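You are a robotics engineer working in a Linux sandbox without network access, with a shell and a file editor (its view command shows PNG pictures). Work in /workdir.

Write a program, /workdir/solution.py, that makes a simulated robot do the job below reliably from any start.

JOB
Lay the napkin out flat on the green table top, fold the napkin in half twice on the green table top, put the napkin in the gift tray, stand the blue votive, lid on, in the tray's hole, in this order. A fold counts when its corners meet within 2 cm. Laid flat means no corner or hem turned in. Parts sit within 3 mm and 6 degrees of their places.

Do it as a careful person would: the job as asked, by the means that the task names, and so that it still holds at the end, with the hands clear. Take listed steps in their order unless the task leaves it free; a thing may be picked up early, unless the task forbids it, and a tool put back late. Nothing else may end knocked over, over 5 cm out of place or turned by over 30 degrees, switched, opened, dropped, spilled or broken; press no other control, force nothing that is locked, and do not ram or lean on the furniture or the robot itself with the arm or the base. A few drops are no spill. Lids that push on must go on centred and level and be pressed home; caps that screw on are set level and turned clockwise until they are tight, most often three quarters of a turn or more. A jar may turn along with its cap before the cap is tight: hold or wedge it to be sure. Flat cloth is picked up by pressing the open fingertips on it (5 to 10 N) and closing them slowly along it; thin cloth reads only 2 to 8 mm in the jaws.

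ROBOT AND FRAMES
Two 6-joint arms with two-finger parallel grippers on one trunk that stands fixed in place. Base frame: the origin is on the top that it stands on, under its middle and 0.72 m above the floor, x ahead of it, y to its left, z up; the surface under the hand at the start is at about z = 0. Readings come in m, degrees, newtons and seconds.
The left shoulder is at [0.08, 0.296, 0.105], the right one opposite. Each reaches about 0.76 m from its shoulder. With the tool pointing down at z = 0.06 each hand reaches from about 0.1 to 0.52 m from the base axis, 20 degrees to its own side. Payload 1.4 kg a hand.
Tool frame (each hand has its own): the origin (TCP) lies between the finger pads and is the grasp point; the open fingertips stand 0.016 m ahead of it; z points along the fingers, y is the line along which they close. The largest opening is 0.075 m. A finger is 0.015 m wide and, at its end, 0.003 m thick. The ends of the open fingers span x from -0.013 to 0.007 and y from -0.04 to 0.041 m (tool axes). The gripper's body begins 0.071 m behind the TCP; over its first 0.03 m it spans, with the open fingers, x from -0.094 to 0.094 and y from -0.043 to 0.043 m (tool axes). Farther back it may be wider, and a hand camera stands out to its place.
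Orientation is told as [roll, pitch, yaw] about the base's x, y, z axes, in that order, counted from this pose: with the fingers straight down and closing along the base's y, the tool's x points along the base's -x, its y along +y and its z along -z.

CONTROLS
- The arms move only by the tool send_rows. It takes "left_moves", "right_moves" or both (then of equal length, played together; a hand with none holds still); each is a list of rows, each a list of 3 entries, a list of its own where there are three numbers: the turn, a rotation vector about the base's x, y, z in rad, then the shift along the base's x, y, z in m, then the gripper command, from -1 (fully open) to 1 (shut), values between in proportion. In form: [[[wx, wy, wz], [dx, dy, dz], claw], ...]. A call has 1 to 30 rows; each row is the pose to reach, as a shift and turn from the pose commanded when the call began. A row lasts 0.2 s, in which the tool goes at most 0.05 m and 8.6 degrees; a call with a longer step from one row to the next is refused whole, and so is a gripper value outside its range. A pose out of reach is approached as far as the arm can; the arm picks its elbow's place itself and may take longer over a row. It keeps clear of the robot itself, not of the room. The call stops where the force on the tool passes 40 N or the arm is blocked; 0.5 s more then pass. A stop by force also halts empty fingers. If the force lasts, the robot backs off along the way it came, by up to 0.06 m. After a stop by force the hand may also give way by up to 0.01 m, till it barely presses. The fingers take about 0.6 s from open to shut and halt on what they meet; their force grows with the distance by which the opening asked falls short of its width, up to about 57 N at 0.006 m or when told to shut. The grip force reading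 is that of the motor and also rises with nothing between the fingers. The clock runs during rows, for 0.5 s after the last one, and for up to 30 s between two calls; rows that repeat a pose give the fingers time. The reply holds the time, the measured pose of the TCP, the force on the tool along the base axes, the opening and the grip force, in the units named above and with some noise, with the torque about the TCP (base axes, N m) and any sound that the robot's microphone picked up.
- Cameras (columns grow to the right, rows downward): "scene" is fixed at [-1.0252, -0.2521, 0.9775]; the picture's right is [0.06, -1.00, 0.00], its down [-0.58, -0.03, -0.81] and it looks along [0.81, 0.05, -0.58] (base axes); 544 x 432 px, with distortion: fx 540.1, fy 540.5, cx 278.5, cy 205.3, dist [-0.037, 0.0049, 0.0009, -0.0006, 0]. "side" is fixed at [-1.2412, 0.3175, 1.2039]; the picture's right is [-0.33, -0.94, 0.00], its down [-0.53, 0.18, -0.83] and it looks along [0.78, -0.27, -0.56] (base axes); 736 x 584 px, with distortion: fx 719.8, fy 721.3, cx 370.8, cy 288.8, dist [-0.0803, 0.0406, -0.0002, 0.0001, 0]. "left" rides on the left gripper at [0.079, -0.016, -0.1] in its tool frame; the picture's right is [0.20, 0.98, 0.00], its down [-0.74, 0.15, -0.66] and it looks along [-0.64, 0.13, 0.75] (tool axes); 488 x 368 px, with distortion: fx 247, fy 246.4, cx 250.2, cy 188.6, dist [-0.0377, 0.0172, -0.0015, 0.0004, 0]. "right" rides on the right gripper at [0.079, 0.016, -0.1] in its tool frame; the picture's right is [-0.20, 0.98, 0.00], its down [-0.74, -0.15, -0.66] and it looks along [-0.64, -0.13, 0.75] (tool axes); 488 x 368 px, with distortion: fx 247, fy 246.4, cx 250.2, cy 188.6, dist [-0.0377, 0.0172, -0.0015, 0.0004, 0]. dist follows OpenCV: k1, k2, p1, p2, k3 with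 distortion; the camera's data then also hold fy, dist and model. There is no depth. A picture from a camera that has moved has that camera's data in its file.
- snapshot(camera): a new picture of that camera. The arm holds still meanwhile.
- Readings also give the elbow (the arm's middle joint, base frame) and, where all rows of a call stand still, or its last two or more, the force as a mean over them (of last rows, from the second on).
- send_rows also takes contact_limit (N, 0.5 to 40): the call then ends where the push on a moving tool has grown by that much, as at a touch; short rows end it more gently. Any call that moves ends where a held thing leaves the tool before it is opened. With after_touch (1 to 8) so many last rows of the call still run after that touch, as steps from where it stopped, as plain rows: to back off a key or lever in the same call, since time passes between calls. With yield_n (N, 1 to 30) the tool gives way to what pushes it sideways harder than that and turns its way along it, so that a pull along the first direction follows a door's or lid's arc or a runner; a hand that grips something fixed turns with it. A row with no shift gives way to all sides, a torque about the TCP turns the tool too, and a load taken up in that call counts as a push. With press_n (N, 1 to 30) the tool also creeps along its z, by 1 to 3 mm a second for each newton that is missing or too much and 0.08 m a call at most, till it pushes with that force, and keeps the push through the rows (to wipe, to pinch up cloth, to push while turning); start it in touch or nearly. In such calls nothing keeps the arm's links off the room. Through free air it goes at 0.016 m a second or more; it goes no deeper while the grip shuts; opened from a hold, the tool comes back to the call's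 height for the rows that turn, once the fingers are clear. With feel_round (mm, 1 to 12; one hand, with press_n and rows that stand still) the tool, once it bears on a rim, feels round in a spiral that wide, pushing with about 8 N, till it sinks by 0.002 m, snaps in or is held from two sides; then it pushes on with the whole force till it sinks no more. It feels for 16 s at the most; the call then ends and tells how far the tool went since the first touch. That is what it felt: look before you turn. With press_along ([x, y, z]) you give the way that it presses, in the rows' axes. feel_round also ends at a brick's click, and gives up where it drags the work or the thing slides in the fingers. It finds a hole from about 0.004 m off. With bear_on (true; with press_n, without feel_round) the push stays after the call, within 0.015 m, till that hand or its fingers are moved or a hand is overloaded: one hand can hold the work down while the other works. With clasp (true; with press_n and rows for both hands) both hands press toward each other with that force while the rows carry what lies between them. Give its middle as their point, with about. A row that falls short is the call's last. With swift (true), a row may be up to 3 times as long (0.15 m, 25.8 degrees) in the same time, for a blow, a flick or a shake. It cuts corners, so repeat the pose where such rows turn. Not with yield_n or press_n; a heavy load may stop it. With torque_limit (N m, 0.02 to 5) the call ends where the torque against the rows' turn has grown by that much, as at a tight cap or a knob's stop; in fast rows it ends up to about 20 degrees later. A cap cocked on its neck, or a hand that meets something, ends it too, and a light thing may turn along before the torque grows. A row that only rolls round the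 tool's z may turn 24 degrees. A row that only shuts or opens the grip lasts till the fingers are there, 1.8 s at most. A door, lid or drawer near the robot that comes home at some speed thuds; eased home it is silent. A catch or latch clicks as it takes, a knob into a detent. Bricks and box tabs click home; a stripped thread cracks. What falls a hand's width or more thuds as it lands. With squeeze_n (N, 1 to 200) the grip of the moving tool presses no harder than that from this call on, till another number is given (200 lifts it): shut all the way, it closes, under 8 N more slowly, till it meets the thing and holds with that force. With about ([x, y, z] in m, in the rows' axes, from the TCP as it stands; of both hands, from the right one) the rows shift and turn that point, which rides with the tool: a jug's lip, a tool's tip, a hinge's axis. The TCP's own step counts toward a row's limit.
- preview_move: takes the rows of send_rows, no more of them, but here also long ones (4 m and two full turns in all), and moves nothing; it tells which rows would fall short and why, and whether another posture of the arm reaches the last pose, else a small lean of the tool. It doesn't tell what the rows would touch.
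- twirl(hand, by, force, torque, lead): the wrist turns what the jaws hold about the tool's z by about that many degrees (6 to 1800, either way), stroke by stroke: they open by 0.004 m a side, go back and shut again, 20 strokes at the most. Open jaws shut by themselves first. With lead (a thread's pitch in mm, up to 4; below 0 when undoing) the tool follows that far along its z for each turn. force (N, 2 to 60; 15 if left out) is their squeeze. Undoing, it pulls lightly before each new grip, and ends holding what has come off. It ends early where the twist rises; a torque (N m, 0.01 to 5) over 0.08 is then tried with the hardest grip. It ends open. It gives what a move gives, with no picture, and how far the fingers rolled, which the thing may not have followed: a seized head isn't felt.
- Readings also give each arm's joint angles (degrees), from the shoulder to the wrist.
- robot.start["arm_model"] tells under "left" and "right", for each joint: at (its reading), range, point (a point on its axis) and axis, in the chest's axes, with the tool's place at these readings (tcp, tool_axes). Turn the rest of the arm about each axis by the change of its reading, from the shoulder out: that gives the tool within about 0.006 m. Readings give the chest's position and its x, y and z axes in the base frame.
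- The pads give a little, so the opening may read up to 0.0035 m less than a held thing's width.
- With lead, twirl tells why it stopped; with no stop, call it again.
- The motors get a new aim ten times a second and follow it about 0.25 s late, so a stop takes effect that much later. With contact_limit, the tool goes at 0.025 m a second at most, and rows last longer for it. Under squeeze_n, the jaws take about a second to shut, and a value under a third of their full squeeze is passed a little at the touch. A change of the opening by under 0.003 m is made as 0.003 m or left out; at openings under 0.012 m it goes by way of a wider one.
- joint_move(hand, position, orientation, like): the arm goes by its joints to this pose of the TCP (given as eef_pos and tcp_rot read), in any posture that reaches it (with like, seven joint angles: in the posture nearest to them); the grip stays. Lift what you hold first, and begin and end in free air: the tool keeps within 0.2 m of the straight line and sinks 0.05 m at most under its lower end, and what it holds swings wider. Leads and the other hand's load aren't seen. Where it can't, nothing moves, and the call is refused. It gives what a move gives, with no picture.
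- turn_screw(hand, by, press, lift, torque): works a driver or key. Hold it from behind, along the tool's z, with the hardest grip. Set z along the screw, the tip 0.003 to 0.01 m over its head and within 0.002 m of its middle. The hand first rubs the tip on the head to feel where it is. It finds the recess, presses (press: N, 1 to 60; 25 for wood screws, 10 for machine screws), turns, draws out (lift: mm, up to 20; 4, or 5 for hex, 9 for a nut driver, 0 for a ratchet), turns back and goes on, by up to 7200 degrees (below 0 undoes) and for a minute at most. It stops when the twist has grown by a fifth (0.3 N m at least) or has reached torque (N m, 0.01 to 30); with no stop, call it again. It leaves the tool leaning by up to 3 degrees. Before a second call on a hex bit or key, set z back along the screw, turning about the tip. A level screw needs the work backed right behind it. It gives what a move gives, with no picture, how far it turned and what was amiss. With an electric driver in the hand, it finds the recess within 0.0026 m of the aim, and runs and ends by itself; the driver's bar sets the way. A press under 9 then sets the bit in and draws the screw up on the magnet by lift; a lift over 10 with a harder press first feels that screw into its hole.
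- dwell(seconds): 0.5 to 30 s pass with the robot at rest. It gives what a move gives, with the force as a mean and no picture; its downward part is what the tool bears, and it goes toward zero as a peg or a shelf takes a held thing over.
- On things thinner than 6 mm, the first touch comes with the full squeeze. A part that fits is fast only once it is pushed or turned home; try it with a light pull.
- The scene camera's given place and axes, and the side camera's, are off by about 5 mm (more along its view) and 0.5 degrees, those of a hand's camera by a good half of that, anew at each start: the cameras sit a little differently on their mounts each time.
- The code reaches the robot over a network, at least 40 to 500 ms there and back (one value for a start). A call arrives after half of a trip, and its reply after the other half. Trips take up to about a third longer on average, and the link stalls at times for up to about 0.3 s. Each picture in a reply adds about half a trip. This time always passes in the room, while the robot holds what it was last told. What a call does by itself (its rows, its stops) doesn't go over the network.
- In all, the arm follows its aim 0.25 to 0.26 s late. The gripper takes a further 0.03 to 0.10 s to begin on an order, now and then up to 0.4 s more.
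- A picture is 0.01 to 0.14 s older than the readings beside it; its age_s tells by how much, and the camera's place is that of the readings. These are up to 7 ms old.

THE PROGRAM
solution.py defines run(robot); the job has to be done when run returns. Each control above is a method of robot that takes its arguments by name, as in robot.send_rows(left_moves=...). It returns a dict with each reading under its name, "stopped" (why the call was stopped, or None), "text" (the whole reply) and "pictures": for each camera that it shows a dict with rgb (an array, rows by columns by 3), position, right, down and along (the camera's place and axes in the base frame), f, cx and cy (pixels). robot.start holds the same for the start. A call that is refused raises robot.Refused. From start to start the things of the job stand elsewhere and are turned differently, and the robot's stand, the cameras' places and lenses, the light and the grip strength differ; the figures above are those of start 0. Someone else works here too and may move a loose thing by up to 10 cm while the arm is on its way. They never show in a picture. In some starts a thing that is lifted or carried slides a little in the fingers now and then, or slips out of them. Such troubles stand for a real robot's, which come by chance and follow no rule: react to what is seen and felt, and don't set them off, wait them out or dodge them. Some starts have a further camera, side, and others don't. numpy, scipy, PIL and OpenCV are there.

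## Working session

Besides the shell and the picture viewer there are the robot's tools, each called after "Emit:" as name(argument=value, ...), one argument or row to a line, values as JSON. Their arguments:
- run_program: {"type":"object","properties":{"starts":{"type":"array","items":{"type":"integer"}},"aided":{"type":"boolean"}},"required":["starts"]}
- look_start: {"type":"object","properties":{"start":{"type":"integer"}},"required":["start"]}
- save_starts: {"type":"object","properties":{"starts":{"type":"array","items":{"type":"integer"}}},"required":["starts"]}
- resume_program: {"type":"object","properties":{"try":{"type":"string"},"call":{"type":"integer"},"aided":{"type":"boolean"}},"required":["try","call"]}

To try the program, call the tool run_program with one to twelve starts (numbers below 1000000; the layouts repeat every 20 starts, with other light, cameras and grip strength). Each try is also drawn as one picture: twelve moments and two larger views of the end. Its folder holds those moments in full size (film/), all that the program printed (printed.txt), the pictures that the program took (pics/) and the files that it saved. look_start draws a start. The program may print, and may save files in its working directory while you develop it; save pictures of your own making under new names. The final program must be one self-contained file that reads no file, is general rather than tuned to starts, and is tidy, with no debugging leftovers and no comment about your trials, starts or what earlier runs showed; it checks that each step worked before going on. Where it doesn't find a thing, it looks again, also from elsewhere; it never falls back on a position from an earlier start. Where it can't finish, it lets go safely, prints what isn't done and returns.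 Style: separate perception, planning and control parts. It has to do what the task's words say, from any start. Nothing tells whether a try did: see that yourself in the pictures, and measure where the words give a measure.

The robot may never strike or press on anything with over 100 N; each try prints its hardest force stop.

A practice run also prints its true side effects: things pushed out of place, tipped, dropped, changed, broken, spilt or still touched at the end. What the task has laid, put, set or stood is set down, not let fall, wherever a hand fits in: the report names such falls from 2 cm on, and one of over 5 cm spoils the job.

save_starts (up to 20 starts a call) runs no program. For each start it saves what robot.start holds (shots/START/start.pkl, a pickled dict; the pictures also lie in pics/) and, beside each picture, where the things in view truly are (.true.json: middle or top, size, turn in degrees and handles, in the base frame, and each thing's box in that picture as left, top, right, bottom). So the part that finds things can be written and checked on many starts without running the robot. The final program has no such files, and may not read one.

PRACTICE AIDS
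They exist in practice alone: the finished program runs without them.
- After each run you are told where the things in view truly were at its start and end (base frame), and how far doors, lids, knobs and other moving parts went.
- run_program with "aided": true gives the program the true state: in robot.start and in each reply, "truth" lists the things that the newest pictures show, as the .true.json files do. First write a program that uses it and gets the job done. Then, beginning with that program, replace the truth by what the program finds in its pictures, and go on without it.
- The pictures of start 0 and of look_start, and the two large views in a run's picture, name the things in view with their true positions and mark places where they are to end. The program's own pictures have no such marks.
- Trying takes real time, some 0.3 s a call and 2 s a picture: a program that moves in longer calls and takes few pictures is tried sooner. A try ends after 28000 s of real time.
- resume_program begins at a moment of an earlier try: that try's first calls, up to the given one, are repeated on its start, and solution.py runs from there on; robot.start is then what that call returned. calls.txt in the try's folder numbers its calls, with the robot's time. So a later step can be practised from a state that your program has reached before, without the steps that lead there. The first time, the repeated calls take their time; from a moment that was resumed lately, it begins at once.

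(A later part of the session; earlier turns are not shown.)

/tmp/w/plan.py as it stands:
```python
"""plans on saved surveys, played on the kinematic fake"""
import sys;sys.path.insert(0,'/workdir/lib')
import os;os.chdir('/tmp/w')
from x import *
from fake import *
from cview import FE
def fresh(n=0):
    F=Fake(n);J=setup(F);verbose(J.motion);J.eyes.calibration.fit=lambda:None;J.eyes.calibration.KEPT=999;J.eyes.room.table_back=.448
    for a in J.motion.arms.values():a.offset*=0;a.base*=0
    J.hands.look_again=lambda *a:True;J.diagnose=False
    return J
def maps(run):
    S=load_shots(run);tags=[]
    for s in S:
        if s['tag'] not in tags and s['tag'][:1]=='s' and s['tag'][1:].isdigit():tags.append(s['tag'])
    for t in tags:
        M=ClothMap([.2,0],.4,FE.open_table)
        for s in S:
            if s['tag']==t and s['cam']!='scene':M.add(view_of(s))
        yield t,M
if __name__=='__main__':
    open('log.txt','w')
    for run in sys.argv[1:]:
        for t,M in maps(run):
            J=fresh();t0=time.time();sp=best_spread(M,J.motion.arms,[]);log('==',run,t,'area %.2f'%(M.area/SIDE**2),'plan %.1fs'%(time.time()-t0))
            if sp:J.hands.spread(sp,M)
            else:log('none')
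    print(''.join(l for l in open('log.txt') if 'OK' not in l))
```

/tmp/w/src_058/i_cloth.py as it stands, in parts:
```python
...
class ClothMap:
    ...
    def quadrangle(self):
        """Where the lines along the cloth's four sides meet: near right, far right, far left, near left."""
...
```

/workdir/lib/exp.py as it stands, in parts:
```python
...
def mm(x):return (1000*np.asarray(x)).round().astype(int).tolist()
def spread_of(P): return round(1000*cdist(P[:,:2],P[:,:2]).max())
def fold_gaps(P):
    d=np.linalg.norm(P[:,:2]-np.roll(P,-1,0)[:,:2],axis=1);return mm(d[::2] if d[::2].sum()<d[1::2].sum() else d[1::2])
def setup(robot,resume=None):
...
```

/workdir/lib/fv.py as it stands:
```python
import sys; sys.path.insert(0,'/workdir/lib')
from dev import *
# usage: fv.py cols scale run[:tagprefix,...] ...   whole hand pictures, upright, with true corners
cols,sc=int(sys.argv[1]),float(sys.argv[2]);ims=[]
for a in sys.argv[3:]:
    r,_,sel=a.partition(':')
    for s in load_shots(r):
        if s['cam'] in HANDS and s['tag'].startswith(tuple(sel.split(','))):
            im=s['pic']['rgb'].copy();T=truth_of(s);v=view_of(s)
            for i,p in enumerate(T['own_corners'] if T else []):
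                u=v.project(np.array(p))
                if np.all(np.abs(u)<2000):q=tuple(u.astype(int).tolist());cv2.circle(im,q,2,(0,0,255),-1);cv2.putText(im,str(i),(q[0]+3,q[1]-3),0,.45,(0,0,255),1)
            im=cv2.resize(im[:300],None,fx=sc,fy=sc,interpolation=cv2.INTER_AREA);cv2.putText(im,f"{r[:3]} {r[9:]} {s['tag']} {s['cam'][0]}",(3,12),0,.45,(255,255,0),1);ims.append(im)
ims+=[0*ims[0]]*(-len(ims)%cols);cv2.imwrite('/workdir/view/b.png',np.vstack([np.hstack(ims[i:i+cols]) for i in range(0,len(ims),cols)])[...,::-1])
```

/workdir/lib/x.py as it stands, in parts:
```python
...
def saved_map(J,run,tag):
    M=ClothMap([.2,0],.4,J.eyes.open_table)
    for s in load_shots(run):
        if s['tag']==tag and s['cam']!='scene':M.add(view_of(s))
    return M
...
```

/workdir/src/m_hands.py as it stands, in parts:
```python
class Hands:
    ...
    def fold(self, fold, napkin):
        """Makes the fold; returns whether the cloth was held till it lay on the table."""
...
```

```bash
cd /workdir; cat src/k_flatplan.py lib/exp.py lib/dev.py; cat /tmp/w/driver.py; cat solution.py; sed -n 1,125p lib/x.py | grep -n "def " 
```

```text
class Lay:
    """A way to lay the cloth down: the held edge runs along y through `point`, with that share of it on the first
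    hold's side, and the rest trails from it away from the robot (`trail` 1) or toward it (-1)."""

    def __init__(self, point, share, trail, worth=1.0):
        self.point, self.share, self.trail, self.worth = np.array(point), share, trail, worth
        self.line, self.hands = -trail * np.pi / 2, HANDS[::trail]

    def places(self, width):
        return [self.point + (s - self.share) * width * heading(self.line) for s in (0, 1)]


NEAR_LAY, FAR_LAY = Lay([0.064, 0.0], 0.5, 1), Lay([0.34, 0.0], 0.5, -1, 0.6)       # between the mast and the sill
HEAP_LAY = Lay([0.315, 0.0], 0.5, -1, 0.6)
CORNER_LAYS = Lay([0.064, 0.125], 0, 1), Lay([0.064, -0.125], 1, 1)       # the side at the held corner stays in reach


class Spread:
    """Two holds on one edge, the cloth lying to the left of the way from the first to the second. They are at most
    `widest` apart on the cloth, and `whole` if they are surely the edge's ends. `promise` tells what spreading them will do."""

    def __init__(self, holds, widest, promise, lays, whole=False):
        self.holds, self.widest, self.promise, self.lays, self.whole = holds, widest, promise, lays, whole
        self.carry = self.lay = None

    def plan(self, arms):
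        """Chooses how to lay the cloth down and how to hold it; returns the worth of that."""
        line, best = bearing(self.holds[1].point - self.holds[0].point), 0.0
        for lay in self.lays:
            swing = wrap(lay.line - line)
            if abs(swing) < np.radians(115) and lay.worth > best:
                goals = [hold.moved(place, swing + wrap(line + back - hold.line))
                         for hold, place, back in zip(self.holds, lay.places(self.widest), (0.0, np.pi))]
                carry = Carry(arms, dict(zip(lay.hands, self.holds)), dict(zip(lay.hands, goals)))
                worth = lay.worth / (1 + 0.03 * carry.cost)
                if worth > best:
                    best, self.carry, self.lay = worth, carry, lay
        return self.promise * best

    def region(self):
        """Points all over where the cloth will lie."""
        first, second = self.lay.places(min(self.widest, SIDE) + 0.04)
        return np.array([at_height(first + (second - first) * a + [self.lay.trail * SIDE * b, 0.0], 0.0)
                         for a in np.linspace(0, 1, 5) for b in np.linspace(0, 1, 5) if a in (0, 1) or b in (0, 0.5, 1)])


class Hang:
    """The way of the two hands that hold a spread, from their `aims` on the table up and down again."""

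    FARTHEST = 0.38        # hanging cloth stays in front of the sill

    def __init__(self, spread, arms, aims):
        self.arms, self.carry, self.trail = arms, spread.carry, np.array([spread.lay.trail, 0.0])
        self.points, self.yaws = {h: aims[h][0] for h in HANDS}, {h: yaw_of(aims[h][1]) for h in HANDS}
        left, right = (self.carry.lay[h].place + self.carry.lay[h].gather for h in HANDS)
        self.taken, self.laid, self.end = (self.points["left"] - self.points["right"])[:2], left - right, (left + right) / 2
        self.widest = np.linalg.norm(self.laid) + 0.028
        self.gap = min(np.linalg.norm(self.taken), self.widest)
        self.top = 0.31 if spread.whole else 0.33       # a corner may hang lower than a side is long
        self.over = np.array([0.21, self.end[1]])

    def stage(self, centre, z, gap=None, done=1.0):
        """The hands that share of the way through their turn; one that would be too far swings round the other."""
        gap = gap or self.gap
        across = gap * heading(bearing(self.taken) + done * wrap(bearing(self.laid) - bearing(self.taken)))
        places = {h: centre + SIGN[h] * across / 2 for h in HANDS}
        near, far = sorted(HANDS, key=lambda h: places[h][0])
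        places[near][0] = np.clip(places[near][0], 0.07, self.FARTHEST)
        ahead = min(abs(across[0]), self.FARTHEST - places[near][0])
        places[far] = places[near] + [ahead, SIGN[far] * np.sign(across[1]) * np.sqrt(gap ** 2 - ahead ** 2)]
        back = wrap(bearing(places["left"] - places["right"]) - bearing(across))
        return {h: Move.easy(self.arms[h], at_height(places[h], z), self.yaws[h] + done * self.carry.turns[h] + back) for h in HANDS}

    def lift(self):
        middle = (self.points["left"] + self.points["right"])[:2] / 2
        return [{h: Move(self.points[h] + UP * 0.04) for h in HANDS}, self.stage((2 * middle + self.over) / 3, 0.15, done=0.35),
                self.stage((middle + 2 * self.over) / 3, 0.24, done=0.7), self.stage(self.over, self.top)]

    def stretched(self):
        return self.stage(self.over, self.top, self.widest)

    def shake(self):
        return [self.stage(self.over + [x, 0.0], self.top + z) for x, z in [(0.04, 0.02), (-0.04, 0.0)] * 3]

    def ready(self):
        return self.stage(np.array([0.228 if self.trail[0] > 0 else 0.07, self.end[1]]), self.top)

    def lay(self):
        """Stages and speeds. Toward the wall the hem is tossed out under the sill, so that it is drawn back taut."""
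        if self.trail[0] > 0:
            way = [(0.36, self.top, 0.34), (0.36, self.top - 0.005, 0.17), (0.355, 0.09 + self.top / 2, 0.4)]
        else:
            way = [(0.036, self.top - 0.025, 0.1), (0.08, self.top - 0.06, 0.17)]
        way.append((self.end[0] + 0.044 * self.trail[0], 0.035, 0.17))
        stages = [(self.stage(np.array([x, self.end[1]]), z), speed) for x, z, speed in way]
        lowest = {h: Move(tip_over(self.end + SIGN[h] * self.gap / 2 * unit(self.laid), 0.008, p.axes), p.axes)
                  for h, p in self.carry.lay.items()}
        low = {h: Move(move.point + at_height(0.009 * self.trail, 0.008), move.axes) for h, move in lowest.items()}
        return stages + [(low, 0.17), (lowest, 0.17)]


def hold_at_end(napkin, point, line):
    """A hold where the outline comes to an end, be that a corner or not."""
    points = napkin.points[:, :2]
    return Hold(point, bearing(points[np.linalg.norm(points - point, axis=1) < 0.05].mean(0) - point), line, care=1.0)


def outermost(napkin, direction, line):
    """A hold at the end of the cloth that lies farthest in that direction."""
    return hold_at_end(napkin, napkin.points[np.argmax(napkin.points[:, :2] @ heading(direction)), :2], line)


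def corner_spreads(napkin, corners):
    """Spreads by two corners that may be neighbours: they lay the napkin out."""
    for a, b in itertools.permutations(corners, 2):
        apart, line = np.linalg.norm(b.point - a.point), bearing(b.point - a.point)
        holds = Hold.at_corner(a, 0), Hold.at_corner(b, 1)
        askew = max(abs(wrap(holds[0].line - line)), abs(wrap(holds[1].line - line - np.pi)))
        if not 0.22 < apart < SIDE + 0.02 or askew > np.radians(55):
            continue
        off = np.linalg.norm(napkin.edge_from(a, 0) - b.point, axis=1)
        length = max(np.argmin(off) * TopView.CELL, apart) if off.min(initial=1.0) < 0.01 else max(apart, SIDE - 0.03)
        agree = napkin.squarish or (a.hemmed_side, b.hemmed_side) == ((0, 1) if a.hem == b.hem else (1, 0))
        promise = (a.score * b.score) ** 0.33 * np.interp(SIDE - length, [0.0, 0.035, 0.09], [1.7, 1.1, 0.6])
        promise *= (1.0 if agree else 0.7) * napkin.edge_likeness(a.point, b.point) / (1 + 0.3 * askew)
        yield Spread(holds, SIDE, promise, [NEAR_LAY, FAR_LAY], agree and length > SIDE - 0.03)


def edge_spreads(napkin, corners):
    """Spreads by a corner and the far end of one of its edges: they bare the edge on its other side."""
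    for corner, side in itertools.product(corners, (0, 1)):
        edge, sense = napkin.edge_from(corner, side), 1 - 2 * side
        end = max(edge, key=lambda point: point @ heading(bearing(corner.sides[side]) + 0.1 * sense), default=corner.point)
        apart, line = np.linalg.norm(end - corner.point), bearing(end - corner.point)
        bend = sense * wrap(line - bearing(corner.sides[side]))
        if apart > 0.21 and np.radians(-20) < bend < np.radians(36):
            holds = Hold.at_corner(corner, side), hold_at_end(napkin, end, line + np.pi)
            promise = corner.score ** 0.6 * np.interp(apart, [0.21, 0.28], [0.6, 0.9]) * (1 - (bend / np.radians(55)) ** 2)
            promise *= napkin.edge_likeness(*(corner.point, end)[::sense]) * (0.6 if napkin.squarish else 1.0)
            yield Spread(holds[::sense], SIDE + 0.005, promise, [CORNER_LAYS[side], FAR_LAY])


def blind_spreads(napkin):
    """Spreads by the two ends of a heap: a corner then hangs lowest, and comes to lie open toward the robot."""
    for line in np.radians([90, 70, 110, 50, 130, 30, 150]):
        holds = outermost(napkin, line + np.pi, line), outermost(napkin, line, line + np.pi)
        apart = np.linalg.norm(holds[1].point - holds[0].point)
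        if apart > 0.19:
            promise = (0.4 + 0.5 * min(apart, SIDE)) * np.interp(napkin.area / SIDE ** 2, [0.4, 0.7], [1.0, 0.5])
            yield Spread(holds, SIDE + 0.05, promise, [HEAP_LAY])


def best_spread(napkin, arms, tried):
    """The most promising spread that the arms can make, or None. The pairs of points in `tried` have been of little use."""
    heaped = napkin.area < 0.31 * SIDE ** 2
    corners = [c for c in (napkin.square_corners() if napkin.squarish else napkin.corners()) if c.score > (0.9 if heaped else 0.15)][:6]
    spreads = [*corner_spreads(napkin, corners), *edge_spreads(napkin, corners), *blind_spreads(napkin)]
    for spread in spreads:
        points = [hold.point for hold in spread.holds]
        spread.promise *= 0.6 ** sum(cdist(points, pair).min(1).max() < 0.05 for pair in tried)
    best, best_worth = None, 0.08
    for spread in sorted(spreads, key=lambda s: -s.promise):
        if spread.promise > best_worth:
            worth = spread.plan(arms)
            if worth > best_worth:
                best, best_worth = spread, worth
    return best


def best_streak(napkin, arms, tried):
    """The hand and the pinch for picking the cloth up by one end, or None."""
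    options = []
    for direction, (hand, arm) in itertools.product(YAWS[::3], arms.items()):
        hold = outermost(napkin, direction, direction + np.pi)
        grips = Grips(arm, hold)
        if len(grips.q):
            stale = sum(cdist([hold.point], pair).min() < 0.05 for pair in tried)
            outlying = np.linalg.norm(hold.point - napkin.points[:, :2].mean(0))
            options.append((0.2 * grips.costs[0] + stale - 5 * outlying, hand, hold.pinch(grips.axes[0])))
    return min(options, key=lambda option: option[0])[1:] if options else None
"""development wrappers: logging of every step"""
from dev import *
import dev
L,Rr=HANDS
class Spy:
    def __init__(s,rb): s.rb=rb;s.start=rb.start;s.Refused=rb.Refused;s.n=0
    def __getattr__(s,k):
        f=getattr(s.rb,k)
        def g(**o):
            r=f(**o);s.n+=1
            st=r.get('stopped');short=[l for l in r.get('text','').split('\n') if 'short' in l or 'keep' in l or 'sound' in l.lower()]
            if (st and 'contact_limit' not in o) or short: log('   !',k,r.get('clock'),(st or '')[:160],[x[:200] for x in short])
            return r
        return g
def wrapm(obj,name,after,before=None):
    f=getattr(obj,name)
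    def g(*a,**k):
        if before:before(*a,**k)
        r=f(*a,**k)
        if after:after(r,*a,**k)
        return r
    setattr(obj,name,g)
def mm(x):return (1000*np.asarray(x)).round().astype(int).tolist()
def spread_of(P): return round(1000*cdist(P[:,:2],P[:,:2]).max())
def fold_gaps(P):
    d=np.linalg.norm(P[:,:2]-np.roll(P,-1,0)[:,:2],axis=1);return mm(d[::2] if d[::2].sum()<d[1::2].sum() else d[1::2])
def setup(robot,resume=None):
    st=robot.start;spy=Spy(robot);m=Motion(spy,MODEL)
    if st['clock']>0:
        K=pickle.load(open(f'/workdir/runs/{resume}/calib.pkl','rb'))
        for h in HANDS:
            o=m.reply[h+'_opening'];m.opening[h]=0 if o<.012 else o
        e=DevEyes.__new__(DevEyes);e.motion=m;e.shots=[];e.tag='';e.truth=st.get('truth');e.tints,room,e.calibration=K
        e.cameras=e.calibration.cameras;e.room=Room(room.table_back,[a.chain.foot for a in m.arms.values()])
        for h,a in e.calibration.arms.items():m.arms[h].offset,m.arms[h].base,m.arms[h].room=a.offset,a.base,e.room
        e.calibration.arms=m.arms
    else: e=DevEyes(m,st)
    J=Job(m,e);H=J.hands;P=J.parts;n=[0];clock=lambda:f"t{m.reply['clock']:.0f} #{spy.n}";K={};J.K=K;J.clock=clock
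    def tr(r,c):
        for t in e.truth or []:
            if 'centre' in t:K[t['name'][-3:]]=t
    wrapm(e,'picture',tr)
    def pre(*a,**k): e.tag=f's{n[0]}';n[0]+=1
    def sv(M,*a,**k):
        pickle.dump((e.tints,e.room,e.calibration),open('calib.pkl','wb'));T=K.get('kin');cs=M.corners();out=[]
        for c in cs:
            t='-'
            if T:
                Q=np.array(T['own_corners']);G=c.eye+(Q-c.eye)*((c.eye[2]-.001)/(c.eye[2]-Q[:,2:]));d=np.linalg.norm(G[:,:2]-c.point,axis=1)
                if d.min()<.012:t=int(d.argmin())
            if c.score>.2 or t!='-':out.append(f"{c.score:.2f}{'W' if c.hem else 'O'}{c.hemmed_side}:{t}")
        box=M.quadrangle()
        log('SURVEY',e.tag,clock(),'views',len(M.views),'area %.2f'%(M.area/SIDE**2),mm(np.linalg.norm(box-np.roll(box,-1,0),axis=1)),T and T['lies_open'],*out)
        if T:Q=np.array(T['own_corners']);log('    true',mm(Q),mm(np.linalg.norm(Q-np.roll(Q,-1,0),axis=1)),spread_of(Q))
        e.tag='close'
    wrapm(J,'survey',sv,pre)
    def pl(r,ps,*a):
        for h,p in ps.items():log('   pinch',h[0],clock(),mm(p.place),'lean %.0f yaw %.0f'%(np.degrees(np.arcsin(p.axes[2,0])),np.degrees(yaw_of(p.axes))),'tip',mm(m.tip(h)[0]),m.reply[h+'_opening'],'OK' if r else 'FAIL')
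    wrapm(H,'pinch',pl)
    wrapm(H,'pinch_layers',lambda r,h,p,*a:log('   layers',clock(),mm(p.place),'tip',mm(m.tip(h)[0]),m.reply[h+'_opening'],m.reply[h+'_gripper_force'],r))
    wrapm(H,'look_again',lambda r,h,*a:r or log('   moved',h));wrapm(H,'hover',lambda r,ps:r or log('   no hover'))
    def sp(s,*a):
        log('SPREAD',''.join('C' if x.corner else 'p' for x in s.holds),'promise %.2f whole %d trail %.0f cost %.2f'%(s.promise,s.whole,s.lay.trail,s.carry.cost),
            [mm(x.point) for x in s.holds],'askew',[round(np.degrees(wrap(yaw_of(s.carry.take[h].axes)+np.pi/2-x.line,np.pi))) for h,x in zip(s.lay.hands,s.holds)])
    wrapm(H,'spread',lambda r,*a:r or log(' spread FAILED',clock()),sp)
    def top(r,stages,**k):
        if k.get('rest')==5 and J.diagnose:
            e.tag='hang'+str(n[0]-1);e.picture('scene');e.tag='close';T=K.get('kin');T and log('   hang',mm(T['own_corners']),'gap',mm(H.gap()),m.reply['left_opening'],m.reply['right_opening'])
    J.diagnose=True;wrapm(H,'through',top)
    def pr(r,moves,force,**k):
        for h in moves:
            if 'squeeze_n' in k and not H.holds_cloth(h):
                log('   EMPTY',h,mm(m.tip(h)[0]),m.reply[h+'_opening'],m.reply[h+'_force'])
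                if J.diagnose:e.tag='empty';e.picture(h);e.tag='close'
    wrapm(H,'press',pr)
    wrapm(H,'streak',lambda r,*a:log(' streak done',r,clock()),lambda h,*a:log('STREAK',h))
    wrapm(H,'fold',lambda r,*a:log(' fold done',r,clock()),lambda *a:log('FOLD',clock()))
    wrapm(H,'deliver',lambda r,*a:log(' deliver done',r,clock()),lambda *a:log('DELIVER',clock()))
    wrapm(H,'through',lambda r,st,**k:r or 'contact_limit' in k or log('   through failed',m.reply['left_opening'],m.reply['right_opening'],mm(m.tip(L)[0]),mm(m.tip(Rr)[0])))
    def gl(r,goals,*a,**k):
        if r and 'contact_limit' not in k:log('   go:',r[:60],{h[0]:mm(m.aim(h)[0]) for h in goals})
        if k.get('contact_limit')==7:log('   stretch',bool(r),mm(m.tip(L)[0]-m.tip(Rr)[0]),m.reply['left_force'],m.reply['right_force'])
    wrapm(m,'go',gl);wrapm(m,'travel',lambda r,h,*a,**k:r and log('   travel:',list(h),r[:60]))
    def st(tag,r=None):log('  ',tag,clock(),r,'tip',mm(m.tip(Rr)[0]),m.reply['right_opening'],*[f"{k} {mm(K[k]['centre'])} {K[k]['tilt']}" for k in('lid','dle') if k in K])
    wrapm(P,'search',lambda r,name,*a:st('found '+name,mm(r[0].place)),lambda name,*a:setattr(e,'tag','find'+name[0]))
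    wrapm(P,'take',lambda r,*a:st('took',r and mm(r.place)),lambda *a:setattr(e,'tag','take'))
    wrapm(P,'carry',lambda r,*a:r or st('carry failed'))
    wrapm(P,'lower',lambda r,*a:st('lowered',(mm(r[0].place),None if r[1] is None else mm(r[1]))),lambda *a:setattr(e,'tag','lower'))
    wrapm(P,'seat',lambda r,h,held,place,*a:st('seated',(r,mm(P.height(h,held)-place[2]))),lambda *a:setattr(e,'tag','seat'))
    wrapm(P,'set_back',lambda r,*a:st('set back'))
    return J
import pickle, glob, numpy as np, builtins, time, copy
for f in sorted(glob.glob('/workdir/src/[a-y]_*.py')): exec(compile(open(f).read(),f,'exec'))
np.set_printoptions(precision=3,suppress=True,linewidth=170)
S0=pickle.load(open('/workdir/shots/0/start.pkl','rb'));MODEL=S0['arm_model']
R=np.radians
def log(*a,**k):
    with open('log.txt','a') as f: builtins.print(*a,file=f,**k)
def slim(r): return {k:v for k,v in r.items() if k not in('pictures','text','arm_model','truth')}
class DevEyes(Eyes):
    """saves every prepared view"""
    def __init__(s,m,start): s.shots=[];s.tag='start';s.truth=start.get('truth');super().__init__(m,start)
    def picture(s,c):
        r=s.motion.robot.snapshot(camera=c);s.truth=r.get('truth');return s._prepare(c,r['pictures'][c])
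    def _prepare(s,c,p):
        v=super()._prepare(c,p)
        rec=dict(cam=c,tag=s.tag,pic=p,truth=s.truth,state=slim(s.motion.reply),place=v.place,axes=v.axes,free=np.packbits(v.free),tint=v.colours.tint)
        with open('shots.pkl','ab') as f: pickle.dump(rec,f)
        v.index=len(s.shots);s.shots.append(1);return v
    def nap(s):
        for t in s.truth or []:
            if t['name']=='napkin':return t
def load_shots(run):
    out=[]
    with open(f'/workdir/runs/{run}/shots.pkl','rb') as f:
        while True:
            try: out.append(pickle.load(f))
            except EOFError: break
    return out[0] if isinstance(out[0],list) else out
def view_of(s):
    v=View(s['pic'])
    if 'place' in s:
        v.place,v.axes=s['place'],s['axes'];v.free=np.unpackbits(s['free'])[:v.free.size].reshape(v.free.shape)>0
    v.colours=Colours(v,s.get('tint'));return v
def truth_of(s,name='napkin'):
    for t in s['truth'] or []:
        if t['name']==name and 'centre' in t:return t
def say(m,h,tag=''):
    L=m.reply;log(tag,h,L['clock'],'aim',m.aim(h)[0],'tip',m.tip(h)[0],'F',L[h+'_force'],'open',L[h+'_opening'],L[h+'_gripper_force'],(L['stopped'] or '')[:70])
import sys; sys.path.insert(0,'/workdir/lib')
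from x import *
import traceback
def run(robot):
    J=setup(robot);m,H=J.motion,J.hands
    C=lambda:np.array(J.K['kin']['own_corners'])
    try:
        n=J.flatten(J.survey_anew());log('FLAT',J.lies_flat(n),J.K['kin']['lies_open'],J.clock())
        if n.area>.85*SIDE**2:
            ok,n=J.fold(first_fold,n);log('FOLD1',ok,fold_gaps(C()),mm(n.quadrangle()),J.clock())
            if ok:ok,n=J.fold(second_fold,n);log('FOLD2',ok,spread_of(C()),mm(n.quadrangle()),J.clock())
            if ok:
                ok=J.put_in_tray(n);J.eyes.tag='tray';J.eyes.look({Rr:disc_points(J.tray.place,.17)});log('TRAY',ok,spread_of(C()),mm(C()),J.clock())
    except Exception: log(traceback.format_exc())
import sys; sys.path.insert(0,'/workdir/lib')
from x import *
def run(robot):
    J=setup(robot,'058_start114');m,H,e=J.motion,J.hands,J.eyes;J.diagnose=False
    exec(open('/workdir/lib/f2b.py').read(),globals());quad=pickle.load(open('/workdir/data/quad114.pkl','rb'))
    fold2b(J,quad,**[dict(op_r=.044,op_l=.054,bias=.001,layers=True),dict(op_r=.052,op_l=.031),dict(op_r=.060,op_l=.052)][variant('f2c')])
3:def nap(e,cam='scene'):
5:def drag(J,strokes,force=3,yaws=None):
15:def view(J,tag,h,c,r):
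17:def grip_at(J,h,hold,yaw):
19:def corner_hold(P,i,margin=.01):
21:def shot(J,tag,*hs):
25:def post(J,h,p,ax):
27:def iron(J,h,corner,inw,yaw,depth=.05,force=3):
33:def mid_pinch(J,pts,axs,opening=.036,force=6):
42:def both_views(J,tag,c=(.215,0),r=.16):
45:def press(J,moves,force,settle=5,**o):
48:def pinch2(J,starts,ends,axs,opening=.036,force=6,**o):
57:def lean_axes(yaw,apart,toward):
60:def fold1(J,P,bias=.003):
66:    def at(c,z,sw=0,lean=0):
68:    def thru(*st,**o):return m.go({h:[s[h] for s in st] for h in HANDS},**o)
73:def fold2(J,c,yaw=0,bias=.007,op=.06):
76:def tighten(J,hs):
83:def box_of(J,v,c):
86:def variant(name):
91:def pair_at(c,line,half,z,apart,tilt=0,yawoff=None):
99:def thru(m,*st,**o):
102:def report(m,tag,want=None):
104:def at_pt(m,h,p,yaw,extra=(0,0)):
107:def unpinch(J,shifts,opening=.05,force=3):
111:def tight2(J,h,fake=False):
118:def saved_map(J,run,tag):
123:def truth(J,tag,cam='scene'):
```

```bash
cd /workdir; sed -n 84,125p lib/x.py; cat lib/f2b.py; cat > solution.py <<'E'
import sys; sys.path.insert(0,'/workdir/lib')
from x import *
import traceback
def run(robot):
    J=setup(robot,'058_start114');m,H=J.motion,J.hands;J.diagnose=False
    C=lambda:np.array(J.K['kin']['own_corners'])
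    try:
        n=saved_map(J,'058_start114','s3')
        ok,n=J.fold(first_fold,n);log('FOLD1',ok,fold_gaps(C()),mm(n.quadrangle()),J.clock())
        if ok:ok,n=J.fold(second_fold,n);log('FOLD2',ok,spread_of(C()),mm(n.quadrangle()),J.clock())
    except Exception: log(traceback.format_exc())
E
```

```text
    M=ClothMap(c,.25,J.eyes.open_table);M.add(v);b,f=M.rectangle();log('box',(1000*b).round().tolist(),round(f,2),(1000*np.linalg.norm(b-np.roll(b,1,0),axis=1)).round());return b
import os
def variant(name):
    n=0
    while True:
        try: os.makedirs(f'/workdir/data/var/{name}/{n}');log('VARIANT',n);return n
        except FileExistsError: n+=1
def pair_at(c,line,half,z,apart,tilt=0,yawoff=None):
    """hands on a line through c; left at the + end. tilt: fingers point to the right of the line"""
    out={}
    for h in HANDS:
        g=lambda v:v[h] if isinstance(v,dict) else v
        yaw=line-(np.pi if h==L else 0)+(g(yawoff) if yawoff else 0)
        out[h]=Move(at_height(np.asarray(c)+SIGN[h]*half*heading(line),z),lean_axes(yaw,-g(apart),heading(line-np.pi/2)*g(tilt)))
    return out
def thru(m,*st,**o):
    r=m.go({h:[s[h] for s in st] for h in HANDS},**o)
    if r:log('thru',r)
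def report(m,tag,want=None):
    log(tag,'room %.3f'%m.arms[L].room_beside(m.aimed_joints(L),m.balls(Rr)),*[f"{h[0]} {m.aim(h)[0]} z{m.aim(h)[1][:,2]} q{np.degrees(m.aimed_joints(h)).round().astype(int)} dev{np.degrees(np.linalg.norm(turn_vector(want[h].axes@m.aim(h)[1].T))).round() if want else ''}" for h in HANDS])
def at_pt(m,h,p,yaw,extra=(0,0)):
    """easy axes plus an extra lean"""
    p=np.array(p,float);ax=m.arms[h].easy_axes(p,yaw);return Move(p,turn([extra[1],-extra[0],0.])@ax)
def unpinch(J,shifts,opening=.05,force=3):
    m=J.motion
    press(J,{h:[Move(m.aim(h)[0]+at_height(d,0)*opening/2*s,opening=opening*s) for s in(.4,.7,1)] for h,d in shifts.items()},force)
    m.go({h:Move(m.aim(h)[0]+UP*.05) for h in shifts},speed=.15)
def tight2(J,h,fake=False):
    m=J.motion
    for k in range(3):
        if fake or m.reading(h,'opening')<.004:return True
        o=m.reading(h,'opening')+.003+.003*k
        m.go({h:[Move(m.aim(h)[0]+UP*.001,opening=o),Move(opening=0)]},least_rows=2);say(m,h,'tightened')
    return m.reading(h,'opening')<.004
def saved_map(J,run,tag):
    M=ClothMap([.2,0],.4,J.eyes.open_table)
    for s in load_shots(run):
        if s['tag']==tag and s['cam']!='scene':M.add(view_of(s))
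    return M
def truth(J,tag,cam='scene'):
    J.eyes.tag=tag;J.eyes.picture(cam);T=J.eyes.nap();P=np.array(T['own_corners']);J.eyes.tag='close'
    log('  TRUTH',tag,J.clock(),T['lies_open'],mm(P),mm(np.linalg.norm(P-np.roll(P,-1,0),axis=1)),'tips',mm(J.motion.tip(L)[0]),mm(J.motion.tip(Rr)[0]));return P
def fold2b(J,quad,op_r,op_l,bias=0.,inset=.025,press=8,taut=.002,out=0.,layers=False):
    m,H,e=J.motion,J.hands,J.eyes
    def look(tag,*cams):
        e.tag=tag
        for c in cams[1:]:e.picture(c)
        truth(J,tag,cams[0]);log('      aim',mm(m.aim(L)[0]),mm(m.aim(Rr)[0]),m.reply['left_opening'],m.reply['right_opening'],m.reply['left_gripper_force'],m.reply['right_gripper_force'])
    fold=second_fold(quad);P=fold.pinches;across=heading(fold.line);along=-left_of(across)
    P[Rr].opening,P[L].opening=op_r,op_l;P[Rr].place+=(inset-.025)*across
    for p in P.values():p.place+=(bias-.001)*along
    log('F2',op_r,op_l,bias,inset,press,taut,mm(P[Rr].place),mm(P[L].place))
    tilted=Abreast(fold.centre,fold.line,0.,-2,42,True).axes(Rr)
    if layers:
        H.come_down,old=(lambda p,n:H.touch_down(p)),H.come_down;H.pinch_layers(Rr,P[Rr],tilted,None);H.come_down=old;look('f2a',Rr)
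    else:
        H.touch_down({Rr:P[Rr]})
        H.press({Rr:[Move(opening=op_r*s) for s in(.5,0)]},press,squeeze_n=52);look('f2a',Rr)
        place=m.aim(Rr)[0];m.go({Rr:[Move(at_height(place,.007)),Move(at_height(place,.014),tilted)]})
    H.come_down({L:P[L]},None)
    H.press({L:[Move(m.aim(L)[0]+at_height(out*across,0),opening=op_l*s) for s in(.5,0)]},press,squeeze_n=52);look('f2b',L)
    gap=max(H.gap(),np.linalg.norm(P[L].place-P[Rr].place))+taut
    lift,lay=([{h:s.move(h,gap) for h in HANDS} for s in st] for st in (fold.lift,fold.lay))
    H.through(lift,speed=.13,rest=2);look('f2hang',L,Rr)
    H.through(lay,speed=.15)
    back=at_height(-heading(fold.trail),0)
    m.go({h:Move(m.aim(h)[0]+.012*back,opening=.025) for h in HANDS},least_rows=4)
    m.go({h:[Move(m.aim(h)[0]+.025*back+UP*z) for z in (.003,.06)] for h in HANDS},speed=.1);look('f2up',L,Rr)
    C=np.array(e.nap()['own_corners']);log('SPREAD',spread_of(C),mm(C-C.mean(0)))
```

Emit:
resume_program(
  try="058_start114",
  call=59,
  aided=true,
)

```text
start 114: the program ran to its end; ended at 213 s after 33 calls; force stops 0; side effects: none; picture: runs/068_start114/film.png
truly, at the start (base frame, m): napkin middle [0.154, -0.04, 0.018], its own corners [[0.105, 0.036, 0.001], [0.201, 0.016, 0.006], [0.183, -0.106, 0.037], [0.167, 0.019, 0.046]], 22% lying open; green table top top [0.198, -0.32, 0.0], turned 90.0 degrees; gift tray top [0.21, -0.707, 0.005], turned 90.0 degrees; votive candle middle [0.025, -0.567, 0.027], turned -104.0 degrees; votive lid middle [0.026, -0.754, 0.015], turned -2.0 degrees; gift tray middle [0.21, -0.67, 0.014], turned -90.0 degrees; door lever middle [0.472, 0.561, 0.301], turned to -0.0 degrees (shut 0.0, open 40.0)
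truly, at the end (base frame, m): napkin middle [0.19, -0.062, 0.006], its own corners [[0.255, 0.018, 0.014], [0.243, 0.024, 0.002], [0.265, 0.01, 0.001], [0.263, -0.044, 0.001]], 26% lying open; green table top top [0.198, -0.32, 0.0], turned 90.0 degrees; gift tray top [0.21, -0.707, 0.005], turned 90.0 degrees; votive candle middle [0.025, -0.567, 0.027], turned -104.0 degrees; votive lid middle [0.026, -0.754, 0.015], turned -2.0 degrees
truly, parts that move: door lever turns from 0 (shut) to 40 (open) degrees: -0 at the start, -0 to -0 on the way, -0 at the end
```

```bash
cd /workdir; cat runs/068_start114/log.txt; cat lib/pv.py; python3 lib/pv.py 3 520 068_start114:s0,s1
```

```text
FOLD t130 #0
   pinch l t141 #5 [226, 136] lean -7 yaw -92 tip [226, 136, 3] 0.0018 OK
   pinch r t141 #5 [215, -132] lean -7 yaw 88 tip [214, -132, 4] 0.0018 OK
 fold done True t151 #9
SURVEY s0 t160 #14 views 3 area 0.51 [158, 307, 155, 331] 0.49 0.94O0:- 0.93O1:- 0.62W0:3 0.53W1:0
    true [[291, 152, 16], [288, 149, 1], [289, -151, 7], [289, -151, 14]] [16, 300, 7, 303] 303
FOLD1 True [4, 0] [[135, -160], [293, -157], [288, 150], [135, 171]] t160 #14
FOLD t160 #14
   layers t188 #21 [265, -2] tip [267, -2, 10] 0.002 59.3 True
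   ! send_rows 196.2 stopped in row 10 (left hand): the held thing left the tool; the commanded pose is now the measured one []
   pinch l t196 #24 [151, 4] lean 0 yaw 177 tip [158, 3, 7] 0.0055 OK
 fold done True t206 #28
SURVEY s1 t212 #33 views 3 area 0.26 [168, 165, 164, 146] 0.26 0.85O1:- 0.83O0:- 0.68W0:- 0.57O1:- 0.55W1:0 0.46W0:- 0.01W1:1
    true [[255, 18, 14], [243, 24, 2], [265, 10, 1], [263, -44, 1]] [18, 26, 54, 64] 71
FOLD2 True 71 [[109, -135], [277, -138], [263, 26], [100, 10]] t212 #33
import sys; sys.path.insert(0,'/workdir/lib')
from dev import *
# usage: pv.py cols size run[:tag,tag] ...   hand pictures cropped to the napkin
cols,n=int(sys.argv[1]),int(sys.argv[2]);ims=[]
for a in sys.argv[3:]:
    r,_,sel=a.partition(':')
    for s in load_shots(r):
        if s['cam'] in HANDS and any(s['tag']==t or t.endswith('*') and s['tag'].startswith(t[:-1]) for t in sel.split(',')):
            v=view_of(s);T=truth_of(s);k=(v.colours.red>.5)&v.free;k=ndimage.binary_opening(k,iterations=2)
            if k.sum()<500:continue
            ys,xs=np.nonzero(k);c=np.array([xs.min()+xs.max(),ys.min()+ys.max()])/2;w=int(max(np.ptp(xs),np.ptp(ys))+24)
            im=cv2.resize(cv2.getRectSubPix(s['pic']['rgb'],(w,w),tuple(map(float,c))),(n,n),interpolation=cv2.INTER_CUBIC)
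            for i,p in enumerate(T['own_corners'] if T else []):
                u=(v.project(np.array(p))-c+w/2)*n/w
                if np.all(np.abs(u)<2000):q=tuple(u.astype(int).tolist());cv2.circle(im,q,2,(0,0,255),-1);cv2.putText(im,str(i),(q[0]+3,q[1]-3),0,.45,(0,0,255),1)
            cv2.putText(im,f"{r[:3]} {r[9:]} {s['tag']} {s['cam'][0]}",(3,12),0,.45,(255,255,0),1);ims.append(im)
ims+=[0*ims[0]]*(-len(ims)%cols);cv2.imwrite('/workdir/view/b.png',np.vstack([np.hstack(ims[i:i+cols]) for i in range(0,len(ims),cols)])[...,::-1])
```

View /workdir/view/b.png

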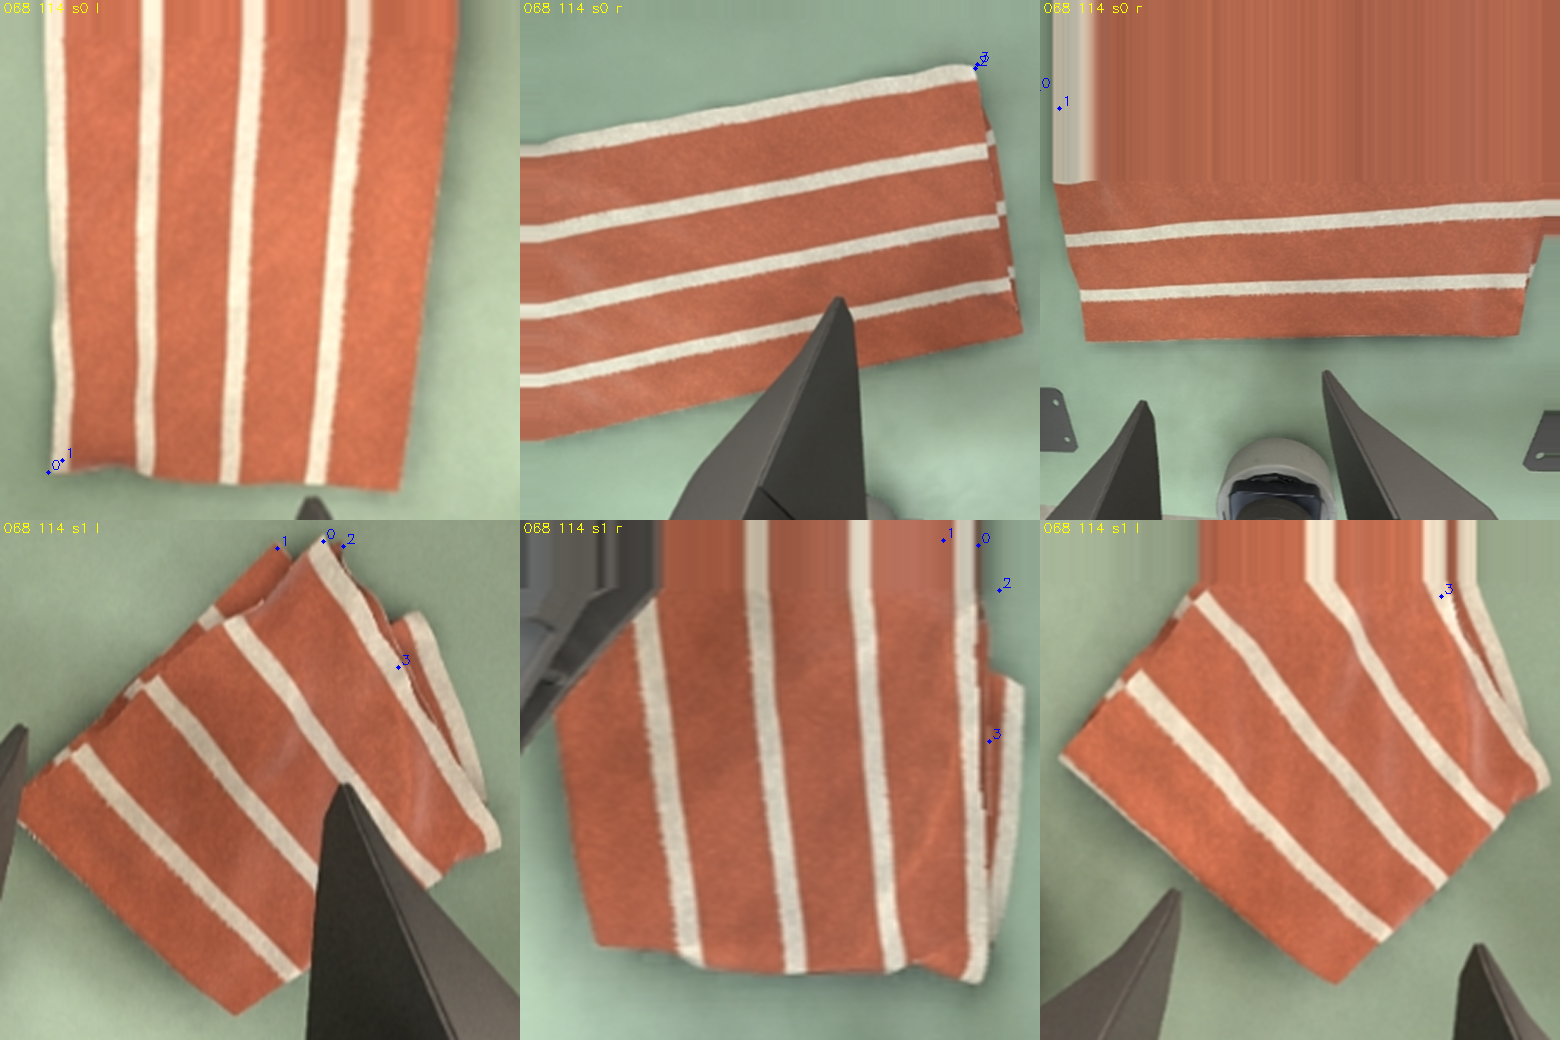

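```bash
cd /workdir; cat runs/066_start114/log.txt; tail -22 runs/066_start114/calls.txt | cut -c1-150; grep -h "true\|TRUTH" runs/044_start4/log.txt runs/054_start106/log.txt runs/042_start4/log.txt| cut -c1-170 | tail -12; cat /tmp/w/plan2.py; cat lib/fake.py
```

```text
VARIANT 1
F2 0.052 0.031 0.0 0.025 8 0.002 [264, 1] [151, 1]
  TRUTH f2a t176 #3 0.45 [[302, 130, 18], [300, 131, 3], [299, -135, 6], [299, -128, 17]] [15, 266, 13, 258] tips [237, 266, 153] [265, 0, 3]
      aim [237, 266, 153] [268, 1, 3] 0.075 0.0025 0.0 32.7
  TRUTH f2b t186 #8 0.45 [[296, 136, 15], [293, 136, 1], [295, -136, 6], [296, -128, 15]] [14, 272, 12, 264] tips [156, 0, 5] [268, 1, 10]
      aim [151, 0, 5] [268, 1, 14] 0.002 0.0022 59.0 58.7
  TRUTH f2hang t190 #11 0.08 [[280, 94, 31], [276, 74, 23], [279, 43, 28], [272, 36, 37]] [22, 32, 13, 59] tips [142, 65, 165] [255, 54, 166]
      aim [141, 65, 170] [256, 54, 170] 0.002 0.0022 59.3 59.4
  TRUTH f2up t196 #16 0.26 [[272, 22, 16], [268, 24, 4], [274, 17, 1], [251, -41, 1]] [13, 10, 62, 68] tips [127, -143, 68] [242, -151, 70]
      aim [126, -142, 74] [242, -151, 74] 0.025 0.0255 0.0 0.1
SPREAD 67 [[6, 16, 10], [2, 19, -2], [8, 12, -5], [-15, -46, -5]]
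74 157.9 s snapshot
75 158.3 s snapshot
76 161.8 s send_rows
77 162.1 s snapshot
78 167.9 s send_rows
79 169.7 s send_rows
80 171.4 s send_rows
81 175.7 s send_rows
82 175.9 s snapshot
83 178.3 s send_rows
84 181.2 s send_rows
85 183.2 s send_rows
86 186.3 s send_rows
87 186.5 s snapshot
88 189.7 s send_rows
89 189.9 s snapshot
90 190.4 s snapshot
91 193.2 s send_rows
92 194.7 s send_rows
93 196.5 s send_rows
94 196.7 s snapshot
95 197.2 s snapshot
    true [[247, 147, 6], [180, -105, 21], [243, -74, 1], [322, -9, 1]] [261, 73, 102, 173] 261
    true [[116, -99, 1], [336, -84, 1], [364, -51, 1], [314, 70, 1]] [221, 43, 131, 260] 260
    true [[129, 102, 1], [270, -154, 1], [374, -34, 3], [356, 91, 1]] [292, 159, 126, 227] 292
    true [[121, 100, 2], [265, -164, 1], [374, -34, 3], [356, 91, 1]] [301, 170, 126, 235] 301
    true [[62, 158, 1], [60, -137, 1], [342, -136, 7], [368, 128, 1]] [295, 282, 265, 307] 406
    true [[281, 144, 3], [243, -161, 1], [260, -166, 9], [287, 140, 1]] [307, 19, 307, 7] 311
    true [[265, 23, 3], [250, 19, 2], [273, 18, 1], [271, 19, 1]] [16, 23, 2, 7] 23
    true [[292, -115, 4], [278, -119, 3], [301, -116, 1], [298, -119, 2]] [15, 23, 4, 7] 23
    true [[71, -155, 1], [72, 159, 1], [360, 163, 1], [385, -147, 4]] [314, 288, 311, 314] 438
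    true [[348, -151, 3], [246, 145, 1], [246, 150, 1], [349, -145, 6]] [313, 5, 313, 7] 318
    true [[302, 87, 4], [283, 76, 1], [269, 84, 1], [285, 90, 10]] [22, 16, 19, 18] 33
    true [[314, -116, 4], [296, -128, 1], [282, -122, 1], [297, -114, 10]] [22, 15, 19, 18] 33
import sys;sys.path.insert(0,'/tmp/w')
from plan import *
open('log.txt','w')
J=fresh();m,H=J.motion,J.hands
def rect(c,a,l,w):return np.array([np.array(c)+sx*w/2*heading(a)+sy*l/2*heading(a+np.pi/2) for sx,sy in((-1,-1),(1,-1),(1,1),(-1,1))])
def room():return m.arms[L].room_beside(m.aimed_joints(L),m.balls(Rr))
def th(r,st,**k):
    log('   at',*[f"{h[0]} {mm(m.aim(h)[0])} dev {np.degrees(np.linalg.norm(turn_vector(st[-1][h].axes@m.aim(h)[1].T))):.0f}" for h in HANDS],'room %.3f'%room())
wrapm(H,'through',th)
wrapm(H,'pinch',lambda r,ps,*a:log('   dev',[np.degrees(turn_vector(p.axes.T@m.aim(h)[1])).round(1) for h,p in ps.items()],'room %.3f'%room()))
for da,dx in ((0,0),(.06,.008),(-.06,-.008)):
    H.fold(first_fold(rect([.22,0],da,.32,.315)),True)
    J.eyes.look({h:disc_points([.22,SIGN[h]*.08],.1) for h in HANDS})
    H.fold(second_fold(rect([.206+dx,0],R(-3)+da/2,.322,.16)),True)
    J.eyes.look({h:disc_points([.22,SIGN[h]*.08],.1) for h in HANDS})
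print(open('log.txt').read())
"""kinematic stand-in for the robot: checks rows and returns saved pictures"""
from dev import *
class Fake:
    class Refused(Exception):pass
    def __init__(s,n=0):
        s.start=pickle.load(open(f'/workdir/shots/{n}/start.pkl','rb'));s.m=Motion(s,MODEL);s.r=slim(s.start);s.q={h:s.m.read_joints(h) for h in HANDS};s.worst=1
        s.cams={h:HandCamera(View(s.start['pictures'][h]),*s.m.arms[h].chain.pose(s.q[h])) for h in HANDS}
        for a in s.m.arms.values():a.room=Room(3,[])if 0 else Room(3,[np.array([5,5.])])
    def send_rows(s,left_moves=None,right_moves=None,**o):
        for h,rows in(('left',left_moves),('right',right_moves)):
            if not rows:continue
            a=s.m.arms[h];p0,r0=a.chain.pose(s.q[h]);pp,pr=p0,r0;assert len(rows)<=30
            for w,d,c in rows:
                p,r=p0+d,turn(w)@r0;k=3 if o.get('swift') else 1;assert np.linalg.norm(p-pp)<.05*k and np.linalg.norm(turn_vector(r@pr.T))<R(8.6)*k;pp,pr=p,r
                for _ in range(8):
                    pos,ax,pts,sp,_b=a.chain.state(s.q[h]);J=np.vstack([np.cross(sp,pos-pts).T,sp.T]);s.q[h]=s.q[h]+np.linalg.lstsq(J,np.r_[p-pos,turn_vector(r@ax.T)],rcond=1e-3)[0]
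                if 'contact_limit' in o and a.tip(s.q[h])[0][2]<.003:break
            s.r[h+'_eef_pos']=list(a.chain.pose(s.q[h])[0]);s.r[h+'_joint angles']=list(np.insert(np.degrees(s.q[h]),2,0));s.r[h+'_opening']=max((1-c)/2*.075,.0015)
        s.r['clock']=round(s.r['clock']+.2*len(left_moves or right_moves)+.7,1);s.r['text']='';s.r['stopped']='touch' if 'contact_limit' in o else None
        return dict(s.r)
    def snapshot(s,camera):
        p=dict(s.start['pictures'][camera])
        if camera in HANDS:
            pos,ax=s.m.arms[camera].chain.pose(s.q[camera]);c=s.cams[camera];p['position']=pos+ax@c.place;p['right'],p['down'],p['along']=c.axes@ax.T
            v=View(p);u=np.dstack(np.meshgrid(np.arange(488.),np.arange(368.)));P=v.on_level(u.reshape(-1,2)).reshape(368,488,3)
            img=np.zeros((368,488,3),np.uint8)+np.uint8([150,140,135]);img[(P[...,0]>-.052)&(P[...,0]<.446)&(P[...,1]>-1.005)&(P[...,1]<.366)]=[140,158,138]
            cen,ang=s.napkin;Q=(P[...,:2]-cen)@np.array([heading(ang),heading(ang+np.pi/2)]).T+.15;ins=np.all((Q>0)&(Q<.3),-1)
            img[ins]=[200,105,80];img[ins&(Q[...,0]%.0375<.0094)]=[225,205,190];p['rgb']=cv2.GaussianBlur(img,(0,0),.8)
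        return dict(pictures={camera:p})
    napkin=(np.array([.207,0]),.0)
def verbose(m):
    old=m.go
    def go(goals,speed=.18,least_rows=1,**o):
        P,miss=m.plan(goals,speed,least_rows)
        if miss>.004:
            print('MISS',round(miss,3))
            for i in range(0,len(next(iter(P.values()))) if miss>.012 else 0,3):
                print('  ',*[f"{h[0]} {m.arms[h].tip(P[h][i][0])[0]} {np.degrees(P[h][i][0]).round()} {m.arms[h].clearance(P[h][i][0],m.arms[OTHER[h]].balls(P[OTHER[h]][i][0]) if OTHER[h] in P else m.balls(OTHER[h])):.3f}" for h in P])
        return old(goals,speed,least_rows,**o)
    m.go=go
```

```bash
cd /workdir; python3 lib/fv.py 2 1.6 066_start114:f2hang 066_start114:f2up
```

```text
(no output)
```

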